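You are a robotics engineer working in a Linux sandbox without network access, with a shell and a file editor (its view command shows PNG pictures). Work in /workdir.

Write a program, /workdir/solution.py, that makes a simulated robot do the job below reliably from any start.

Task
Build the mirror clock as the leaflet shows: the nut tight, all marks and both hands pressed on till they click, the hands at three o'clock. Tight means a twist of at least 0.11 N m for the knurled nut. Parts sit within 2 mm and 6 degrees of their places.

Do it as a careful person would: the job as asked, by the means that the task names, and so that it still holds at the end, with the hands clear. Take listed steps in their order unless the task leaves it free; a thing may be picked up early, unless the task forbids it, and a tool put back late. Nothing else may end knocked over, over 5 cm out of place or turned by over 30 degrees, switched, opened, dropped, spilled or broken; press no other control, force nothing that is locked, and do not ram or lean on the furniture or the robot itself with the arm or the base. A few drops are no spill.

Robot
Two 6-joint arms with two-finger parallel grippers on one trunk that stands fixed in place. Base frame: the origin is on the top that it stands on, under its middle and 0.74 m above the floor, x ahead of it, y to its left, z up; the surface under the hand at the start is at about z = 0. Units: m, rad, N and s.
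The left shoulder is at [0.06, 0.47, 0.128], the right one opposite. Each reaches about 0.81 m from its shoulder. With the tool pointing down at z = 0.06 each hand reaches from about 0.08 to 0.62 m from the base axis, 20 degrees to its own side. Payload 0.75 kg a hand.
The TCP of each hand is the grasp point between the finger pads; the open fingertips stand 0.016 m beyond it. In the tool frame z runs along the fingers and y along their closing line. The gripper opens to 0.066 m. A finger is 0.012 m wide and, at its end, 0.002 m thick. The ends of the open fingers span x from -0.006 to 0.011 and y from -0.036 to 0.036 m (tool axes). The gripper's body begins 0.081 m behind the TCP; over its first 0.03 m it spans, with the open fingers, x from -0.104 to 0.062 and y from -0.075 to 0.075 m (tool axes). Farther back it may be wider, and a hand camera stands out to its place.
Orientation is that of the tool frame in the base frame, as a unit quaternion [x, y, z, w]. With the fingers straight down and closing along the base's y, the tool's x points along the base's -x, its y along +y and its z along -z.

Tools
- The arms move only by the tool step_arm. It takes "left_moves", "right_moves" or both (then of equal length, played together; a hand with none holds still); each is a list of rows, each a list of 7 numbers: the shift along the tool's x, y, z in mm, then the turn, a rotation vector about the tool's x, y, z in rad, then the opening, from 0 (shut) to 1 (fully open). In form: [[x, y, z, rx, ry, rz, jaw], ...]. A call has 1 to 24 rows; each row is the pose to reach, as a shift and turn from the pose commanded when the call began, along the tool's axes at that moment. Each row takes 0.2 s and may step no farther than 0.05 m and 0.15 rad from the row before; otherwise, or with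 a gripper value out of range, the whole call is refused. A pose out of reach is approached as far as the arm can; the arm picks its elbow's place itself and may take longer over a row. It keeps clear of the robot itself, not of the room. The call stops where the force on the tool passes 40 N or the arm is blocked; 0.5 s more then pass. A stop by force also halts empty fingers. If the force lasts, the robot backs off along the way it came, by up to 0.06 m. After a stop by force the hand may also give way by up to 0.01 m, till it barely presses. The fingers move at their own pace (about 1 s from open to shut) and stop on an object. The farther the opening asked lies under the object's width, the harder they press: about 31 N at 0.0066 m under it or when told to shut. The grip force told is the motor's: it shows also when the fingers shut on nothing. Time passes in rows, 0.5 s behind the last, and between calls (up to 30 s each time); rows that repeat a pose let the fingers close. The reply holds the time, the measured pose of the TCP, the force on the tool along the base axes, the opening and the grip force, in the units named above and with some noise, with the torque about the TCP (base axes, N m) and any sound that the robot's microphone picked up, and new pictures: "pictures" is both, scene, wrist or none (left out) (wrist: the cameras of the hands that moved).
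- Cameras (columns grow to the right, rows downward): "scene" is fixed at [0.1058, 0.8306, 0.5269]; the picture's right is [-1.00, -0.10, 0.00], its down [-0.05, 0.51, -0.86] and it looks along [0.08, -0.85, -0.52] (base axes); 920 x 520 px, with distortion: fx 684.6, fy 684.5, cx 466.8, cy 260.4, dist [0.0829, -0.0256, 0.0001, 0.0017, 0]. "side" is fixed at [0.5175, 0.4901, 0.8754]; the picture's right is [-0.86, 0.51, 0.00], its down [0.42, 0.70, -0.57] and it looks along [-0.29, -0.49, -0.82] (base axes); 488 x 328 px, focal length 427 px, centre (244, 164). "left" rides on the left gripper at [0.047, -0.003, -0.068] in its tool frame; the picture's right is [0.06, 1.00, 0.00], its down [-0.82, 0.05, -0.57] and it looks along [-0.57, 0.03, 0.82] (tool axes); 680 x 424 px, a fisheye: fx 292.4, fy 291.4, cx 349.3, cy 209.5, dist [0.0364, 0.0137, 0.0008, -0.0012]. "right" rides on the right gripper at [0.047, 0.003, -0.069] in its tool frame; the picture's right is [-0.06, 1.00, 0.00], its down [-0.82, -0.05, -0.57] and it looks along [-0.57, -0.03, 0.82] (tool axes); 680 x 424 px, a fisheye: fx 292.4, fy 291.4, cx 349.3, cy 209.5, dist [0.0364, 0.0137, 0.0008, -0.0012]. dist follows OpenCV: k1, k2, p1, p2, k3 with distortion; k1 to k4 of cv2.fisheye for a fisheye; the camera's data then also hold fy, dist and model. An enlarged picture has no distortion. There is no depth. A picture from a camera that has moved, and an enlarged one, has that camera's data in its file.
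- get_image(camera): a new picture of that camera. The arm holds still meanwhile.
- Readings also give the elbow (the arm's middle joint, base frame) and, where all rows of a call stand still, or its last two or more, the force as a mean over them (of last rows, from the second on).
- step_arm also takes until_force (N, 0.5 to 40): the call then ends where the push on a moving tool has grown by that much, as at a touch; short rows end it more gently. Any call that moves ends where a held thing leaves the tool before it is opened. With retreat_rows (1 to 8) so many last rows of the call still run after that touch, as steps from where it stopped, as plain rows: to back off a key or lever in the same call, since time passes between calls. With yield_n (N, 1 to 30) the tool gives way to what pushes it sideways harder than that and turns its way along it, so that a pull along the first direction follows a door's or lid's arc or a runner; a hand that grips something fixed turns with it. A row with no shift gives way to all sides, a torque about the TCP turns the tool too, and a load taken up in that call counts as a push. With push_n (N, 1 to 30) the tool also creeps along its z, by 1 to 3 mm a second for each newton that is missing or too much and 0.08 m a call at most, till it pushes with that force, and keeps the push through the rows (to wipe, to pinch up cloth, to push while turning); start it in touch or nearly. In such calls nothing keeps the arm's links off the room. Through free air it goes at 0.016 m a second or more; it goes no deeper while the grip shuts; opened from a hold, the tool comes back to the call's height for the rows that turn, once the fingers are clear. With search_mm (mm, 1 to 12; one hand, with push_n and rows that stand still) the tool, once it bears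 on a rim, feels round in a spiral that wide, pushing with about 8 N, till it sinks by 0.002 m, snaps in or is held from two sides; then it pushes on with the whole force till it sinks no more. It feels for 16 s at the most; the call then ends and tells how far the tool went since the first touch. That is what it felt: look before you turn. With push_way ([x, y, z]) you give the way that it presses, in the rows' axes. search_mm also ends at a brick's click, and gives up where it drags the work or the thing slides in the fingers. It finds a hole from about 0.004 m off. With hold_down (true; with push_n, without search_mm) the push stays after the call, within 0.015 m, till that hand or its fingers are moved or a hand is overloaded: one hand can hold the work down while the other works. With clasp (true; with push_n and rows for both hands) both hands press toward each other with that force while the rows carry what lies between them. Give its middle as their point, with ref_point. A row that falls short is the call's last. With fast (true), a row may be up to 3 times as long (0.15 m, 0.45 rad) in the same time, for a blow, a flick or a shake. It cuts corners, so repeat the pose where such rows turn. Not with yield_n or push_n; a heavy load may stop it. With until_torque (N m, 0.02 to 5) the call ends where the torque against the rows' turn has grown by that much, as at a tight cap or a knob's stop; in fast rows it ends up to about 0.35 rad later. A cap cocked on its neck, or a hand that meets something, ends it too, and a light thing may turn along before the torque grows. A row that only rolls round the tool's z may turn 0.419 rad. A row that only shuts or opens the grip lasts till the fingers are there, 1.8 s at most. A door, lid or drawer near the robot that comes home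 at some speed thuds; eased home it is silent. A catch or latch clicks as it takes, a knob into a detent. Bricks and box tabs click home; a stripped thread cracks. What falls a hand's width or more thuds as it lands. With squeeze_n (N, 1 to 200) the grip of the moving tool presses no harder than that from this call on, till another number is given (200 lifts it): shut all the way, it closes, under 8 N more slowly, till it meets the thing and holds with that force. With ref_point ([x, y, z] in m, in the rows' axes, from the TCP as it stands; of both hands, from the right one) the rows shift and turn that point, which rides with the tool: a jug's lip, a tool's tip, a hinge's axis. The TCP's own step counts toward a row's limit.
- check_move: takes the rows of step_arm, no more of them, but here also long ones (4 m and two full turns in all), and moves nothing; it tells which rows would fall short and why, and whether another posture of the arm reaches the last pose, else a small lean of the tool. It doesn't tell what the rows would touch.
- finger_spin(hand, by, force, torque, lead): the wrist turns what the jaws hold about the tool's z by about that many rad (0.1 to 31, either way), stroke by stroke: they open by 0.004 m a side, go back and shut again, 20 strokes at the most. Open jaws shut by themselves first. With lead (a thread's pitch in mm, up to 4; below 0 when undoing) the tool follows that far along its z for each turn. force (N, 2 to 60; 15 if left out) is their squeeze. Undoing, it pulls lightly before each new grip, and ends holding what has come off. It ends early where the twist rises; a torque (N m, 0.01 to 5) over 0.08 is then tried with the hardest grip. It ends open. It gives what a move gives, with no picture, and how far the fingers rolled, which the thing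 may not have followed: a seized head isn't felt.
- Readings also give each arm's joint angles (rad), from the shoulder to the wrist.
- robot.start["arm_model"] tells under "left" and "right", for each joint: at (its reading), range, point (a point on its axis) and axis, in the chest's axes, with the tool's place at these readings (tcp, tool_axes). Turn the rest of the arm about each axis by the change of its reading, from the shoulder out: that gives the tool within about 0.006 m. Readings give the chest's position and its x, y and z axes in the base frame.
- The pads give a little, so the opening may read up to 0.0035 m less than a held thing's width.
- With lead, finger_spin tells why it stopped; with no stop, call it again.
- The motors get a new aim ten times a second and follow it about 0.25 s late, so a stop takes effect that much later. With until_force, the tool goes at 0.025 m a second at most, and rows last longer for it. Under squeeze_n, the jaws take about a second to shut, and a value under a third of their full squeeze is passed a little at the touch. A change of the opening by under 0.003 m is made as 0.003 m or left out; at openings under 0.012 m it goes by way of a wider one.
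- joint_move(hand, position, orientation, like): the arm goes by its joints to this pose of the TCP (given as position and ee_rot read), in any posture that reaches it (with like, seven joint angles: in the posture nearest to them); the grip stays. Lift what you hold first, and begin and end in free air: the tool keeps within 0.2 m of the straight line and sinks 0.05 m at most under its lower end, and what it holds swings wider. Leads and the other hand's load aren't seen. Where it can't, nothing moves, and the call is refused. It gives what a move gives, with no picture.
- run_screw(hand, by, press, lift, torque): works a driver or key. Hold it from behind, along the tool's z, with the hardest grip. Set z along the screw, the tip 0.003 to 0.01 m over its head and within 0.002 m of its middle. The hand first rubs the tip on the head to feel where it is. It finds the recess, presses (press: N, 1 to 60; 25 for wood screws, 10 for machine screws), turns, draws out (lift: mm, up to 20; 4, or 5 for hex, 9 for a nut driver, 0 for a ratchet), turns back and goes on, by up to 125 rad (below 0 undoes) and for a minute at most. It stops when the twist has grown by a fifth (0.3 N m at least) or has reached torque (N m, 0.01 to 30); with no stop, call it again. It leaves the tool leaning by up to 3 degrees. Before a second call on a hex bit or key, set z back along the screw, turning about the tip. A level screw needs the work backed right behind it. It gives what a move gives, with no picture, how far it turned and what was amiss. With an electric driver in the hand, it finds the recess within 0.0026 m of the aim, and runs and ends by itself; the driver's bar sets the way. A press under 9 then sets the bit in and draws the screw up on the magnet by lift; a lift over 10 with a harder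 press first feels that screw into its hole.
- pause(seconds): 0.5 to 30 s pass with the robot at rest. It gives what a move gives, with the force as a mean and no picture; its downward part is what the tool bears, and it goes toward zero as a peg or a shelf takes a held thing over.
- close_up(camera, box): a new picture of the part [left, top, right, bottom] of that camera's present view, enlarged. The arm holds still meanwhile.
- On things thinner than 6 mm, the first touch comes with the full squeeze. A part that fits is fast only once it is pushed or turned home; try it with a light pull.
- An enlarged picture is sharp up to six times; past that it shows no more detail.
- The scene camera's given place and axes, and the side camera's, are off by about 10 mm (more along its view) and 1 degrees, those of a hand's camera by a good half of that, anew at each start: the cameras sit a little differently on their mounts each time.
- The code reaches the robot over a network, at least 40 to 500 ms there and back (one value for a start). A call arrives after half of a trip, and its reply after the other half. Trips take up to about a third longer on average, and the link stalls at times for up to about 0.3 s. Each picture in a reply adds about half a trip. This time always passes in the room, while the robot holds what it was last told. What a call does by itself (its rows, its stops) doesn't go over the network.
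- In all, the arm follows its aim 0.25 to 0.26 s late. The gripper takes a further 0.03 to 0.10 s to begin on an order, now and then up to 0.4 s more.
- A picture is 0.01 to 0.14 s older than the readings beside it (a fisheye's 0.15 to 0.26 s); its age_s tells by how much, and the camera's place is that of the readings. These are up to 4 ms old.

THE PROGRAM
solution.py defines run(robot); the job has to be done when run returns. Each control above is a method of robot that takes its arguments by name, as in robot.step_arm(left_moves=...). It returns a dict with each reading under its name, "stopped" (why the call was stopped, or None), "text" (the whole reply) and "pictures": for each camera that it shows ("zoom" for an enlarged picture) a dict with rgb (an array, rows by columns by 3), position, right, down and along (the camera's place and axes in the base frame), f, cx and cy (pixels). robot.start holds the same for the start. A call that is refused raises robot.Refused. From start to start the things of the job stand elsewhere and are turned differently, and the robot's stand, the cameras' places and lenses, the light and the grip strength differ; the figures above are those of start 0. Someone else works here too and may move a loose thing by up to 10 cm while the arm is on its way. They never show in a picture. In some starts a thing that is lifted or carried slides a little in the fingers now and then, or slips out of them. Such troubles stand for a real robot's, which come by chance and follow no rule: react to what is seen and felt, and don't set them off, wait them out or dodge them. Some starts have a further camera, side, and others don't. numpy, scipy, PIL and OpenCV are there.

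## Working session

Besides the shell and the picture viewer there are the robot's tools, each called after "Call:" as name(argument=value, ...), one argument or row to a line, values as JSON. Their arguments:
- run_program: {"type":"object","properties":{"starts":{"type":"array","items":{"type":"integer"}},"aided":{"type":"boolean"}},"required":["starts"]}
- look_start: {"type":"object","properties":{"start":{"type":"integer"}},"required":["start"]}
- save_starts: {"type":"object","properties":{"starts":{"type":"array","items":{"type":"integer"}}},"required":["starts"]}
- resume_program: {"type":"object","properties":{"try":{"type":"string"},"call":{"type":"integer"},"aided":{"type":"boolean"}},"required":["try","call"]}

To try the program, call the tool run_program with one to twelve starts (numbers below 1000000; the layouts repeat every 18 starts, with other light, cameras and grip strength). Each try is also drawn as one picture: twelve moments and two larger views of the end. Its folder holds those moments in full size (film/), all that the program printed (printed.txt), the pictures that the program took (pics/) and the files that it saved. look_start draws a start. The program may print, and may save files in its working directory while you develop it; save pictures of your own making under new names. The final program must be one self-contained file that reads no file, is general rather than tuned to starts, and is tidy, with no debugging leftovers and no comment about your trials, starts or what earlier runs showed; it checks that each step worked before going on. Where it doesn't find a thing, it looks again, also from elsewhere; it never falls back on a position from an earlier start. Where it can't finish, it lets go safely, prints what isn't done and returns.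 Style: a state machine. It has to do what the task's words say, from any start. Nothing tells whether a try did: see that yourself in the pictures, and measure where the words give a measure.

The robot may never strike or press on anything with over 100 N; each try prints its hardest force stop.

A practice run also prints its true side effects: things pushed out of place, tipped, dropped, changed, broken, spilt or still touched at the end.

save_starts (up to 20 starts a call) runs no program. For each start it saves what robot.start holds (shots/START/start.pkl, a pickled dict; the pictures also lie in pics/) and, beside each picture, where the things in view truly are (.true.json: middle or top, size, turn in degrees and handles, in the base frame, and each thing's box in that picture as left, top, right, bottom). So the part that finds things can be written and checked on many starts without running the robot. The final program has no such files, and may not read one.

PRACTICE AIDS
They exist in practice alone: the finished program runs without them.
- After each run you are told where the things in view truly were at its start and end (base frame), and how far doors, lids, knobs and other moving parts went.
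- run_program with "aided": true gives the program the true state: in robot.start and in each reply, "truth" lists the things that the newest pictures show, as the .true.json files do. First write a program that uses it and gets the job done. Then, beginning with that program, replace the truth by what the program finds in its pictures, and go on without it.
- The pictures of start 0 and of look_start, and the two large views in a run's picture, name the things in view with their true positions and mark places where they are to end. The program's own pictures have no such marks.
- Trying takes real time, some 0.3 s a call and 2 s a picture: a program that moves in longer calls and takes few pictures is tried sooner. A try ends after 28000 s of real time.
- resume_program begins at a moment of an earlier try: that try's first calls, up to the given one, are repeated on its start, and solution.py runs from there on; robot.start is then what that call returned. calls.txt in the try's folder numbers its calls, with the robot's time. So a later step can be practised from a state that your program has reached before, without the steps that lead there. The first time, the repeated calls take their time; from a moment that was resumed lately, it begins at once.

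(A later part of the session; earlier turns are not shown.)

```bash
cd /workdir && cat src/b_dial.py src/d_calibration.py
```

```text
# ---------------------------------------------------------------- the dial
# Dial frame: origin in the middle of its face, x toward 12 o'clock, z up.

DIAL_RADIUS = 0.120
DIAL_Z = 0.036
SOCKET_RING = 0.097
DOTS = np.r_[ring(0.0362, 0, 36), ring(0.1142, 0, 90, np.radians(2))]
LEAVES = ([(np.radians(15 + 30 * k), 0.0846, 0.1106, 0.0038) for k in range(12)]
          + [(np.radians(30 * k), 0.0443, 0.0784, 0.0060) for k in range(12) if k % 3])
LOTUS_AT = 0.049
FACE_STEP = 0.0004
FACE_SIZE = 681


def socket_pose(hour):
    return pose(rot_z(-hour * np.pi / 6)) @ pose(p=[SOCKET_RING, 0, 0])


def face_pixels(points):
    return np.asarray(points)[..., :2] / FACE_STEP + (FACE_SIZE - 1) / 2


def face_points(pixels):
    xy = (np.asarray(pixels, float) - (FACE_SIZE - 1) / 2) * FACE_STEP
    return np.concatenate([xy, np.zeros(xy.shape[:-1] + (1,))], -1)


def draw_leaves():
    """Small pictures of the printed leaves, each with a mask of its surroundings and its corner on the face."""
    patches = []
    for angle, inner, outer, width in LEAVES:
        t = np.linspace(0, 1, 17)
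        half = width * np.interp(t, [0, 0.04, 0.4, 0.5, 0.6, 0.96, 1], [0, 0.2, 0.95, 1, 0.95, 0.2, 0])
        along = inner + t * (outer - inner)
        outline = np.r_[np.c_[along, half, 0 * t], np.c_[along, -half, 0 * t][::-1]] @ rot_z(angle).T
        pixels = face_pixels(outline)
        low, high = np.floor(pixels.min(0)).astype(int) - 5, np.ceil(pixels.max(0)).astype(int) + 6
        patch = np.zeros((high - low)[::-1], np.uint8)
        cv2.fillPoly(patch, [np.round((pixels - low) * 16).astype(np.int32)], 255, cv2.LINE_AA, 4)
        mask = cv2.distanceTransform(np.uint8(patch == 0), cv2.DIST_L2, 3) < 5.5
        patches.append((cv2.GaussianBlur(patch.astype(np.float32), (0, 0), 1.5), np.uint8(mask), low))
    return patches


LEAF_PATCHES = draw_leaves()
FACE_GRID = face_points(np.stack(np.meshgrid(np.arange(0, FACE_SIZE, 8), np.arange(0, FACE_SIZE, 8)), -1))


def blueness(rgb):
    c = rgb.astype(np.float32)
    return (c[..., 2] - c[..., 0]) / (c[..., 2] + c[..., 0] + 12)


def flatten_face(picture, dial):
    """The face as seen from straight above, for a dial at that pose in the camera's frame."""
    coarse = picture.project(apply(dial, FACE_GRID)).astype(np.float32)
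    steps = np.arange(FACE_SIZE, dtype=np.float32) / 8
    maps = cv2.remap(coarse, *np.meshgrid(steps, steps), cv2.INTER_LINEAR, borderMode=cv2.BORDER_REPLICATE)
    return cv2.remap(picture.rgb, maps, None, cv2.INTER_LINEAR), maps


def best_match(image, patch, corner, reach, mask=None):
    """Where the patch fits best, as a shift from `corner`, and how well."""
    low = np.maximum(np.asarray(corner) - reach, 0)
    high = np.minimum(np.asarray(corner) + patch.shape[::-1] + reach, FACE_SIZE)
    score = cv2.matchTemplate(image[low[1]:high[1], low[0]:high[0]], patch, cv2.TM_CCOEFF_NORMED, mask=mask)
    score[~(np.abs(score) <= 1)] = 0
    y, x = np.unravel_index(np.argmax(score), score.shape)
    if not (0 < x < score.shape[1] - 1 and 0 < y < score.shape[0] - 1):
        return np.zeros(2), 0.0
    fine = [0.5 * (a - c) / min(a - 2 * score[y, x] + c, -1e-6)
            for a, c in ((score[y, x - 1], score[y, x + 1]), (score[y - 1, x], score[y + 1, x]))]
    return low + [x, y] + np.array(fine) - corner, float(score[y, x])


def match_leaves(picture, dial, reach):
    face, _ = flatten_face(picture, dial)
    blue = np.log(face[..., 2].astype(np.float32) + 12)
    tint = cv2.blur(blueness(face), (9, 9))
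    model, seen = [], []
    for patch, mask, corner in LEAF_PATCHES:
        shift, score = best_match(blue, patch, corner, int(reach / FACE_STEP), mask)
        middle = corner + (np.array(patch.shape[::-1]) - 1) / 2
        x, y = np.round(middle + shift).astype(int)
        if score > 0.72 and tint[y, x] > 0.03:
            model.append(middle)
            seen.append(middle + shift)
    if not model:
        return np.zeros((0, 3)), np.zeros((0, 2))
    return face_points(model), picture.project(apply(dial, face_points(seen)))


def match_dots(picture, dial, reach):
    face, maps = flatten_face(picture, dial)
    red = cv2.GaussianBlur(face[..., 0].astype(np.float32), (0, 0), 0.7)
    tint = blueness(face)
    x, y = np.meshgrid(np.arange(-5, 6), np.arange(-5, 6))
    patch = np.exp(-(x * x + y * y) / (2 * 2.5 ** 2)).astype(np.float32)
    rim = np.hypot(x, y) > 4.5
    here = picture.project(apply(dial, DOTS))
    size = [np.linalg.norm(picture.project(apply(dial, DOTS + d)) - here, axis=1)
            for d in (0.001 * unit(DOTS), 0.001 * unit(np.cross(DOTS, UP)))]
    model, seen = [], []
    for k in np.nonzero(picture.inside(here, 4) & (np.minimum(*size) > 0.75))[0]:
        corner = np.round(face_pixels(DOTS[k])).astype(int) - 5
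        shift, score = best_match(red, patch, corner, int(reach / FACE_STEP) + 1)
        u, v = np.round(corner + shift).astype(int)
        if score > 0.72 and np.median(tint[v:v + 11, u:u + 11][rim]) > 0.04:
            model.append(DOTS[k])
            seen.append(sample(maps, (corner + 5 + shift)[None])[0])
    return np.array(model).reshape(-1, 3), np.array(seen).reshape(-1, 2)


def solve_pose(picture, start, prior, model, seen, noise):
    """The pose that puts the model's points on the pixels seen, held lightly to `prior`."""
    x, miss, spread = fit(lambda x: (picture.project(apply(start @ twist(x * SMALL), model)) - seen).ravel() / noise,
                          lambda x: untwist(inv(prior) @ start @ twist(x * SMALL)) / np.repeat([0.01, 0.04], 3),
                          np.zeros(6))
    return start @ twist(x * SMALL), noise * np.linalg.norm(miss.reshape(-1, 2), axis=1), spread * np.outer(SMALL, SMALL)


def fit_dial(picture, guess):
    """The dial's pose in the camera's frame and its covariance, or None. The dots place it; the leaves tell which is which."""
    noise = 0.25 * np.sqrt(picture.f[0] / 300)
    for reaches in ((0.005,), (0.014, 0.005), ()):
        dial = guess
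        for reach in reaches:
            model, seen = match_leaves(picture, dial, reach)
            if len(model):
                dial = solve_pose(picture, dial, guess, model, seen, 6 * noise)[0]
        for reach in (0.0028, 0.0016, 0.001):
            model, seen = match_dots(picture, dial, reach)
            if len(model) < 10:
                break
            dial, miss, spread = solve_pose(picture, dial, guess, model, seen, noise)
        else:
            good = miss < 2 * noise
            if good.sum() >= 12 and good.mean() > 0.75:
                outer = (np.linalg.norm(model[good], axis=1) > SOCKET_RING).sum()
                if len(match_leaves(picture, dial, 0.002)[0]) >= (1 if 4 <= outer <= good.sum() - 4 else 2):
                    return dial, spread
    return None


def dial_stencil(step, scale, yaw):
    """Plus where the dial's face is blue, minus in its sockets and round it."""
    x, y = np.meshgrid(*[np.arange(-55, 56) * step / scale] * 2)
    radius, angle = np.hypot(x, y), wrap(np.arctan2(y, x) - yaw, np.pi / 6)
    socket = np.hypot(radius * np.cos(angle) - SOCKET_RING, radius * np.sin(angle)) < 0.0115
    return np.select([socket, radius < DIAL_RADIUS, radius < DIAL_RADIUS + 0.02], [-3.0, 1.0, -1.0]).astype(np.float32)


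def spot_dial(picture, camera):
    """A rough pose of the dial in the base frame, from its blue face, its sockets and its pink flower; or None."""
    step = 0.003
    xs, ys = np.arange(-0.05, 0.65, step), np.arange(-0.45, 0.45, step)
    grid = np.stack(np.broadcast_arrays(xs[None, :], ys[:, None], DIAL_Z), -1)
    pixels = picture.project(apply(inv(camera), grid))
    top = cv2.remap(picture.rgb, pixels.astype(np.float32), None, cv2.INTER_LINEAR)
    known = picture.inside(pixels, 2) & (top.max(-1) > 20)
    blue = (blueness(top) > 0.15) & known
    vote = blue.astype(np.float32) - 0.7 * (known & ~blue & (top[..., 0] > 1.15 * top[..., 2]))
    best = 0.2, None
    for scale in (0.88, 0.94, 1.0, 1.06, 1.12):
        for yaw in np.radians(np.arange(-15, 15, 3)):
            stencil = dial_stencil(step, scale, yaw)
            score = cv2.filter2D(vote, -1, stencil / (stencil > 0).sum(), borderType=cv2.BORDER_CONSTANT)
            if score.max() > best[0]:
                best = score.max(), (grid[np.unravel_index(np.argmax(score), score.shape)], scale, yaw)
    if best[1] is None:
        return None
    middle, scale, yaw = best[1]
    middle = camera[:3, 3] + (middle - camera[:3, 3]) / scale
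    flower = np.concatenate([ring(r, 0, 8) for r in (0.002, 0.005, 0.008)]) + [LOTUS_AT, 0, 0]
    dials = [pose(rot_z(yaw + k * np.pi / 6), middle) for k in range(12)]
    pixels = picture.project(np.array([apply(inv(camera) @ dial, flower) for dial in dials]))
    c = sample(picture.rgb.astype(np.float32), pixels)
    pink = np.minimum(c[..., 0] - c[..., 1], 2 * (c[..., 2] - c[..., 1]) + 10) / (c[..., 0] + 20)
    pink = (np.maximum(pink - 0.08, 0) * picture.inside(pixels)).mean(1)
    return dials[pink.argmax()] if pink.max() > max(0.012, 2 * np.sort(pink)[-2]) else None


# ---------------------------------------------------------------- calibration

def finger_edges(width):
    """Points on the fingers' outlines in the hand frame, the outline's direction there, and a way into the finger."""
    points, along, inward = [], [], []
    for side in (-1, 1):
        y = side * (width / 2 + 0.0005)
        for first, last, count, into in (
                ([-0.0046, y, 0], [0.0042, y, 0], 6, [0, side, 0]),
                ([0.0057, y, 0.003], [0.0103, y, 0.030], 12, [0, side, 0]),
                ([-0.0065, y + side * 0.0015, 0.004], [-0.0105, y + side * 0.0081, 0.022], 12, [1, 0, 0])):
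            points.append(np.linspace(first, last, count))
            along.append(np.tile(unit(np.subtract(last, first)), (count, 1)))
            inward.append(np.tile(into, (count, 1)))
    return np.concatenate(points), np.concatenate(along), np.concatenate(inward)


def outline_pixels(picture, frame, points, along, inward):
    """Pixels of outline points and the outward normals there, for a frame given in the camera's."""
    pixels = picture.project(apply(frame, points))
    normals = unit(picture.project(apply(frame, points + 1e-4 * along)) - pixels)[:, ::-1] * [1, -1]
    into = picture.project(apply(frame, points + 1e-3 * inward)) - pixels
    return pixels, -normals * np.sign((normals * into).sum(1))[:, None]


def fit_mount(picture, nominal, width):
    """The camera's true pose in the hand frame, from the dark fingers in its picture, and its covariance; or None."""
    light = cv2.GaussianBlur(np.log(picture.rgb.max(2).astype(np.float32) + 10), (0, 0), 0.8)
    points, along, inward = finger_edges(width)
    _, normals = outline_pixels(picture, inv(nominal), points, along, inward)
    shifts = lattice(np.arange(-18, 19), np.arange(-18, 19), np.arange(-40, 41, 2.5))
    pixels = picture.project(apply(inv(nominal), points) - 0.001 * shifts[:, None])
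    contrast = np.clip(sample(light, pixels + 3 * normals) - sample(light, pixels - 3 * normals), -1, 0.7).mean(1)
    x = np.r_[shifts[contrast.argmax()], 0, 0, 0]
    across = np.arange(-6, 6.01, 0.25)
    for _ in range(5):
        pixels, normals = outline_pixels(picture, inv(nominal @ twist(x * SMALL)), points, along, inward)
        profile = np.exp(0.7 * sample(light, pixels[:, None] + across[:, None] * normals[:, None]))
        seen = pixels + across[np.gradient(profile, axis=1).argmax(1), None] * normals
        clear = profile[:, -1] > 1.35 * profile[:, 0]

        def misses(x):
            return ((picture.project(apply(inv(nominal @ twist(x * SMALL)), points)) - seen) * normals).sum(1)[clear] / 0.4
        x, miss, spread = fit(misses, lambda x: x / [4, 4, 10, 0.7, 0.7, 0.7], x, 2)
    if (np.abs(miss) < 2).sum() < 38:
        return None
    return nominal @ twist(x * SMALL), (2 * spread + np.diag(np.repeat([0.3, 0.1], 3) ** 2)) * np.outer(SMALL, SMALL)


class Calibration:
    """Finds the dial's place, the joints' zero errors and the cameras' mounts from all views of the dial."""

    ERRORS = np.r_[[0.02] * 3, [0.05] * 3, 0.015]  # usual size of the zero errors and of the shoulder's sag per metre

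    def __init__(self, arms):
        self.arms = arms
        self.views = {arm: [] for arm in arms}
        self.x = np.zeros(4 + 13 * len(arms))
        self.rough = self.dial = None

    def begin(self, rough):
        self.rough = self.dial = rough

    def unpack(self, x):
        dial = self.rough @ pose(rot_z(0.01 * x[3]), 0.001 * x[:3])
        own = x[4:].reshape(-1, 13)
        return dial, [(y[:7] * self.ERRORS, arm.seen_mount @ twist(y[7:] * SMALL)) for arm, y in zip(self.arms, own)]

    def misses(self, x):
        dial, own = self.unpack(x)
        result = []
        for arm, (errors, mount) in zip(self.arms, own):
            if self.views[arm]:
                q, read, seen, weight = map(np.array, zip(*self.views[arm]))
                camera = arm.correction(q, errors) @ read @ inv(arm.nominal_mount) @ mount
                off = inv(dial) @ camera @ seen
                result.append(np.einsum('kij,kj->ki', weight, np.c_[off[:, :3, 3], rotvec(off[:, :3, :3])]).ravel())
        return np.concatenate(result)

    def leash(self, x):
        result = [x[:4] / [100, 100, 0.5, 30]]
        for arm, y in zip(self.arms, x[4:].reshape(-1, 13)):
            result += [y[:7], np.linalg.solve(np.linalg.cholesky(arm.mount_spread), y[7:] * SMALL)]
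        return np.concatenate(result)

    def add(self, arm, picture, seen, spread):
        """Takes in a view of the dial: its pose in the camera's frame, with its covariance."""
        lever = np.eye(6)
        lever[:3, 3:] = np.cross(np.eye(3), inv(seen)[:3, 3])
        spread = 2 * spread + lever @ np.diag(np.repeat([0.0004, 0.0015], 3) ** 2) @ lever.T
        self.views[arm].append((arm.q, picture.read, seen, np.linalg.inv(np.linalg.cholesky(spread))))
        self.x = fit(self.misses, self.leash, self.x, 6)[0]
        self.dial, own = self.unpack(self.x)
        for arm, (errors, mount) in zip(self.arms, own):
            arm.errors, arm.mount = errors, mount

    def agrees(self):
        """Whether all views fit one dial that stood still."""
        return np.abs(self.misses(self.x)).max() < 12
```

```bash
cd /workdir && sed -n 139,350p src/f_parts.py
```

```text
def find_blobs(picture, camera, dial):
    """The patches that may be parts."""
    blobs = []
    size = 3 if picture.fisheye else 9
    for colour, mask in colour_masks(picture).items():
        mask = mask.astype(np.uint8)
        if colour == 'white' and not picture.fisheye:  # without the dots and lines on the dial
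            line = 1 + 2 * int(0.0013 * picture.f[0] / norm(picture.on_plane(camera, picture.c, dial[2, 3]) - camera[:3, 3]))
            mask = cv2.morphologyEx(mask, cv2.MORPH_OPEN, cv2.getStructuringElement(cv2.MORPH_ELLIPSE, (line, line)))
        mask = cv2.morphologyEx(mask, cv2.MORPH_CLOSE, np.ones((size, size), np.uint8))
        if not picture.fisheye:
            mask = cv2.morphologyEx(mask, cv2.MORPH_OPEN, np.ones((5, 5), np.uint8))
        found = [Blob(colour, contour[:, 0].astype(float), picture, camera, dial)
                 for contour in cv2.findContours(mask, cv2.RETR_EXTERNAL, cv2.CHAIN_APPROX_NONE)[0]
                 if cv2.contourArea(contour) > 4 * size * size]
        blobs += [blob for blob in found if blob.kinds and stands_out(blob, picture, mask)]
    return blobs


def guess_poses(kind, blob, camera):
    """Poses in the camera's frame, no two alike, whose outline best matches a blob's; with each, whether it stands level."""
    rays = unit(apply(inv(camera), blob.outline))
    aim = turn_between(UP, rays.mean(0))
    rays = rays @ aim
    ways = ring(1, 0, 36)[:, :2]
    seen = (rays[:, :2] / rays[:, 2:] @ ways.T).max(0)
    distance = norm(blob.place - camera[:3, 3])
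    orientations = camera[:3, :3].T @ kind.orientations
    corners = (kind.corners - kind.centre) @ np.swapaxes(aim.T @ orientations, 1, 2)
    reach = (corners[..., :2] / (distance + corners[..., 2:]) @ ways.T).max(1)
    basis = np.concatenate([reach[..., None], np.broadcast_to(ways, (len(reach), 36, 2))], -1)
    solution = np.linalg.pinv(basis) @ seen
    miss = distance * np.std(np.einsum('kij,kj->ki', basis, solution) - seen, axis=1)
    places = np.c_[solution[:, 1:], np.ones(len(miss))] @ aim.T * (distance / solution[:, :1]) - orientations @ kind.centre
    poses = []
    order = np.argsort(miss + 0.001 * np.abs(solution[:, 0] - 1))
    for k in [order[kind.orientations[order, 2, 2] > 0.99][0], *order]:
        if all(T[:3, 2] @ orientations[k, :, 2] < (0.985 if kind is ROSETTE else 0.88) for T in poses):
            poses.append(pose(orientations[k], places[k]))
            if len(poses) == 6:
                break
    return [(T, k == 0) for k, T in enumerate(poses)]


def guess_hand(kind, blob, camera, levels):
    """Likewise for a hand, of which the blob may be only a piece: its point or its hub is at one end of that."""
    rays = blob.outline - camera[:3, 3]
    poses = []
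    for level in levels:
        for end in ([kind.corners[:, 0].max(), 0, 0.002], [kind.corners[:, 0].min(), 0, 0.005]):
            flat = camera[:3, 3] + rays * ((level + end[2] - camera[2, 3]) / rays[:, 2:])
            axis = np.linalg.svd(flat - flat.mean(0), full_matrices=False)[2][0]
            for along in (flat @ axis, -flat @ axis):
                point = flat[along > along.max() - 0.001].mean(0)
                way = (point - flat.mean(0)) * end[0]
                poses.append(inv(camera) @ pose(rot_z(np.arctan2(way[1], way[0])), point) @ inv(pose(p=end)))
    return [(T, True) for T in poses] + [(T, False) for T in poses[:4]]


def behind_fingers(points, eye, width):
    """Which points of the hand frame the fingers hide from the eye."""
    p = points[:, None] + np.linspace(0.01, 0.5, 50)[:, None] * (eye - points)[:, None]
    x, y, z = p[..., 0], np.abs(p[..., 1]) - width / 2, p[..., 2]
    return ((z > -0.001) & (y > 0.0012) & (y < 0.003 + 0.5 * z) & (x > -0.0066 - 0.3 * z) & (x < 0.0062 + 0.2 * z)).any(1)


class Fitter:
    """Fits parts to the edges of one close picture. Poses are in the camera's frame."""

    def __init__(self, picture, mount, width):
        self.picture, self.mount, self.width = picture, mount, width
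        self.tones = tones(picture.rgb, 1.0)
        bins = np.clip((self.tones - [-1.6, -1.6, 2.0]) / [0.1, 0.1, 0.25], 0, [35, 43, 15]).astype(int)
        self.bins = np.ravel_multi_index(np.moveaxis(bins, -1, 0), (36, 44, 16))

    def pixels(self, T, points):
        return self.picture.project(apply(T, points))

    def faces_camera(self, kind, T):
        return T[:3, 2] @ unit(apply(T, 2 * kind.middle)) < -0.25

    def scale(self, kind, T):
        """Pixels per metre at the part."""
        return self.picture.f[0] / apply(T, kind.middle)[2]

    def likeness(self, kind, T):
        """How much each pixel is coloured like the part rather than like what is round it, from 0 to 1."""
        body, inlay = np.zeros((2, *self.bins.shape), np.uint8)
        for solid in kind.solids:
            cv2.fillConvexPoly(body, cv2.convexHull(np.round(self.pixels(T, solid)).astype(np.int32)), 1)
        for curve in (kind.inlays if self.faces_camera(kind, T) else []):
            cv2.fillPoly(inlay, [np.round(self.pixels(T, curve)).astype(np.int32)], 1)
        body[inlay > 0] = 0
        gap = 0.0006 * self.scale(kind, T)
        inside = cv2.distanceTransform(body, cv2.DIST_L2, 3) > gap
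        outside = cv2.distanceTransform(1 - body, cv2.DIST_L2, 3)
        shares = []
        for region in (inside, (outside > gap) & (outside < 10 * gap)):
            counts = np.bincount(self.bins[region], minlength=36 * 44 * 16).reshape(36, 44, 16) / max(region.sum(), 1)
            shares.append(gaussian_filter(counts, (0.6, 0.6, 0.8)).ravel() + 1e-6)
        return (shares[0] / (shares[0] + shares[1])).astype(np.float32)[self.bins]

    def outline(self, kind, T):
        """Visible points of the part's edges, their normals away from its colour, and whether the colour changes there."""
        curves = []
        for solid in kind.solids:
            pixels = self.pixels(T, solid).astype(np.float32)
            order = cv2.convexHull(pixels, returnPoints=False)[:, 0]
            curves.append((solid[order], pixels[order], 1))
        hulls = [pixels for _, pixels, _ in curves]
        if self.faces_camera(kind, T):
            curves += [(curve, self.pixels(T, curve), -1) for curve in kind.inlays]
            curves += [(curve, self.pixels(T, curve), 0) for curve in kind.rims]
        spacing = 0.0009 * self.scale(kind, T)
        result = []
        for points, pixels, sense in curves:
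            sides = np.roll(pixels, -1, 0) - pixels
            ends = np.r_[0, np.cumsum(np.linalg.norm(sides, axis=1))]
            along = np.interp(np.arange(spacing / 2, ends[-1], spacing), ends, np.arange(len(ends)))
            k, share = along.astype(int) % len(points), along[:, None] % 1
            here = pixels[k] + share * sides[k]
            normals = unit(sides[k])[:, ::-1] * [1, -1]
            normals *= (sense or 1) * np.sign(((here - pixels.mean(0)) * normals).sum(1))[:, None]
            free = np.array([sense < 1 or all(hull is pixels or cv2.pointPolygonTest(hull, tuple(map(float, u)), True) < -2
                                              for hull in hulls) for u in here], bool)
            spots = points[k] + share * (np.roll(points, -1, 0) - points)[k]
            result.append(np.c_[spots, normals, np.full(len(k), abs(sense))][free])
        result = np.concatenate(result)
        shown = self.picture.inside(self.pixels(T, result[:, :3]), 4)
        shown &= ~behind_fingers(apply(self.mount @ T, result[:, :3]), self.mount[:3, 3], self.width)
        return result[shown, :3], result[shown, 3:5], result[shown, 5] > 0

    def edges(self, likeness, pixels, normals, coloured, reach):
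        """For each point, how far along its normal the best edge lies, and how strong that edge is."""
        steps = np.arange(-int(reach) - 3, int(reach) + 4)
        line = pixels[:, None] + steps[:, None] * normals[:, None]

        def change(values):
            return values[:, :-4] + values[:, 1:-3] - values[:, 3:-1] - values[:, 4:]
        contrast = np.linalg.norm(change(sample(self.tones, line)) * [1, 1, 0.7], axis=-1) / 2
        contrast = contrast / (contrast + 0.2)
        fall = change(sample(likeness, line)) / 2
        strength = np.where(coloured[:, None], contrast * np.clip(0.3 + fall, 0.05, 1), 0.7 * contrast)
        k = 1 + np.argmax((strength * np.exp(-0.4 * (steps[2:-2] / reach) ** 2))[:, 1:-1], 1)
        before, best, after = (strength[np.arange(len(k)), k + d] for d in (-1, 0, 1))
        return steps[2:-2][k] + np.clip(0.5 * (before - after) / np.minimum(before + after - 2 * best, -1e-6), -1, 1), best

    def refine(self, kind, T, leash, reaches=(0.002, 0.0012, 0.0007, 0.0004)):
        """The part's pose near T, and the share of its edges that the picture bears out."""
        for reach in reaches:
            points, normals, coloured = self.outline(kind, T)
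            if len(points) < 20:
                return T, 0.0
            scale, pixels = self.scale(kind, T), self.pixels(T, points)
            shift, strength = self.edges(self.likeness(kind, T), pixels, normals, coloured, max(3.0, reach * scale))
            seen, weight = pixels + shift[:, None] * normals, np.minimum(strength / 0.3, 1) / (0.25 * reach * scale)

            def moved(x):
                return T @ pose(p=kind.middle) @ twist(x * SMALL) @ pose(p=-kind.middle)
            x = fit(lambda x: ((self.pixels(moved(x), points) - seen) * normals).sum(1) * weight,
                    lambda x: np.r_[leash(moved(x)), x / 20], np.zeros(6), 2)[0]
            T = moved(x)
        miss = ((self.pixels(T, points) - seen) * normals).sum(1) / scale
        return T, float(np.mean(np.minimum(strength / 0.25, 1) * np.exp(-0.5 * (miss / (0.0004 if kind is NUT else 0.00022)) ** 2)))

    def shows_mirror(self, kind, T):
        """Whether the top of a mark at that pose has a patch in its middle that is not of the mark's colour."""
        def tint(radii):
            points = np.concatenate([ring(radius, kind.height, 16) for radius in radii])
            return sample(self.tones, self.pixels(T, points))[:, :2]
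        body = np.median(tint((0.0082, 0.009)), 0)
        return np.percentile(np.linalg.norm(tint((0.001, 0.002, 0.003, 0.0036)) - body, axis=1), 70) > 0.3 * norm(body)


def flipped(kind, T):
    return T @ pose(p=kind.middle) @ pose(rot_x(np.pi)) @ pose(p=-kind.middle)


def foot_of(kind, T):
    return float(apply(T, kind.corners)[:, 2].min())


def recognise(fitter, camera, blob, levels):
    """The kind and the pose in the base frame that explain a blob best, and how well; the part rests on one of the levels."""
    best = None, None, 0.0
    for kind in blob.kinds:
        def rests(T):
            return np.array([min(foot_of(kind, camera @ T) - levels, key=abs) / 0.001])

        def keeps(axis, give):
            return lambda T: np.r_[rests(T), np.cross(T[:3, 2], axis) / give]
        for guess, level in guess_hand(kind, blob, camera, levels) if kind.is_hand else guess_poses(kind, blob, camera):
            if kind.is_mark and guess[:3, 2] @ guess[:3, 3] > 0:
                guess = flipped(kind, guess)
            T, _ = fitter.refine(kind, guess, keeps(guess[:3, 2], 0.003 if level else 0.05), (0.0035, 0.002, 0.0012))
            if kind.is_mark and not fitter.shows_mirror(kind, T):
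                T = flipped(kind, T)
            T, score = fitter.refine(kind, T, keeps(guess[:3, 2], 0.003 if level else 1), (0.001, 0.0007, 0.0004))
            score -= 0.08 * (not level) + 0.03 * max(abs(rests(T)[0]) - 2.5, 0)
            if kind is NUT and tilt_of(camera @ T) > np.pi / 2:
                T = flipped(kind, T)
            if score > best[2]:
                best = kind, camera @ T, score
            if kind.is_hand and score > 0.8:
                break
    return best
```

```bash
cd /workdir && ls && wc -l src/*.py && cat bx.sh
```

```text
__pycache__
bundle.py
bx.sh
c31.py
c31b.py
caplook.py
capsurv.py
cover.py
cover2.py
dev.py
devjob.py
devrobot.py
dfail.py
e1.py
e2.py
e3.py
e4.py
e5.py
ed.py
exp_arm.py
exp_base.py
lg.sh
meanface.py
mock.py
mont.py
my
o_all.py
o_centre.py
o_hands.py
o_marks.py
o_skew.py
p_probe.py
pfit.py
pfit2.py
pfit3.py
pfit4.py
pics
rp.py
runs
shots
solution.py
src
st_eng.py
st_ins.py
st_snap.py
start0
t1.py
t10.py
t11.py
t12.py
t13.py
t14.py
t15.py
t16.py
t17.py
t18.py
t19.py
t2.py
t20.py
t21.py
t22.py
t23.py
t24.py
t25.py
t26.py
t27.py
t28.py
t29.py
t3.py
t30.py
t31.py
t32.py
t33.py
t34.py
t35.py
t36.py
t37.py
t38.py
t39.py
t4.py
t40.py
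t41.py
t42.py
t5.py
t6.py
t7.py
t8.py
t9.py
tdial2.py
thand.py
tlook.py
tmount.py
tplan.py
tr.sh
v_tmp.py
x_hands.py
xbase.py
   202 src/a_geometry.py
   182 src/b_dial.py
    91 src/c_chain.py
   101 src/d_calibration.py
   242 src/e_arm.py
   344 src/f_parts.py
   208 src/g_plan.py
   719 src/h_job.py
  2089 total
#!/bin/bash
# experiment build: library + dev wrapper + given files
cd /workdir; cat src/[a-y]_*.py devrobot.py "$@" > solution.py; python3 -m py_compile solution.py
```

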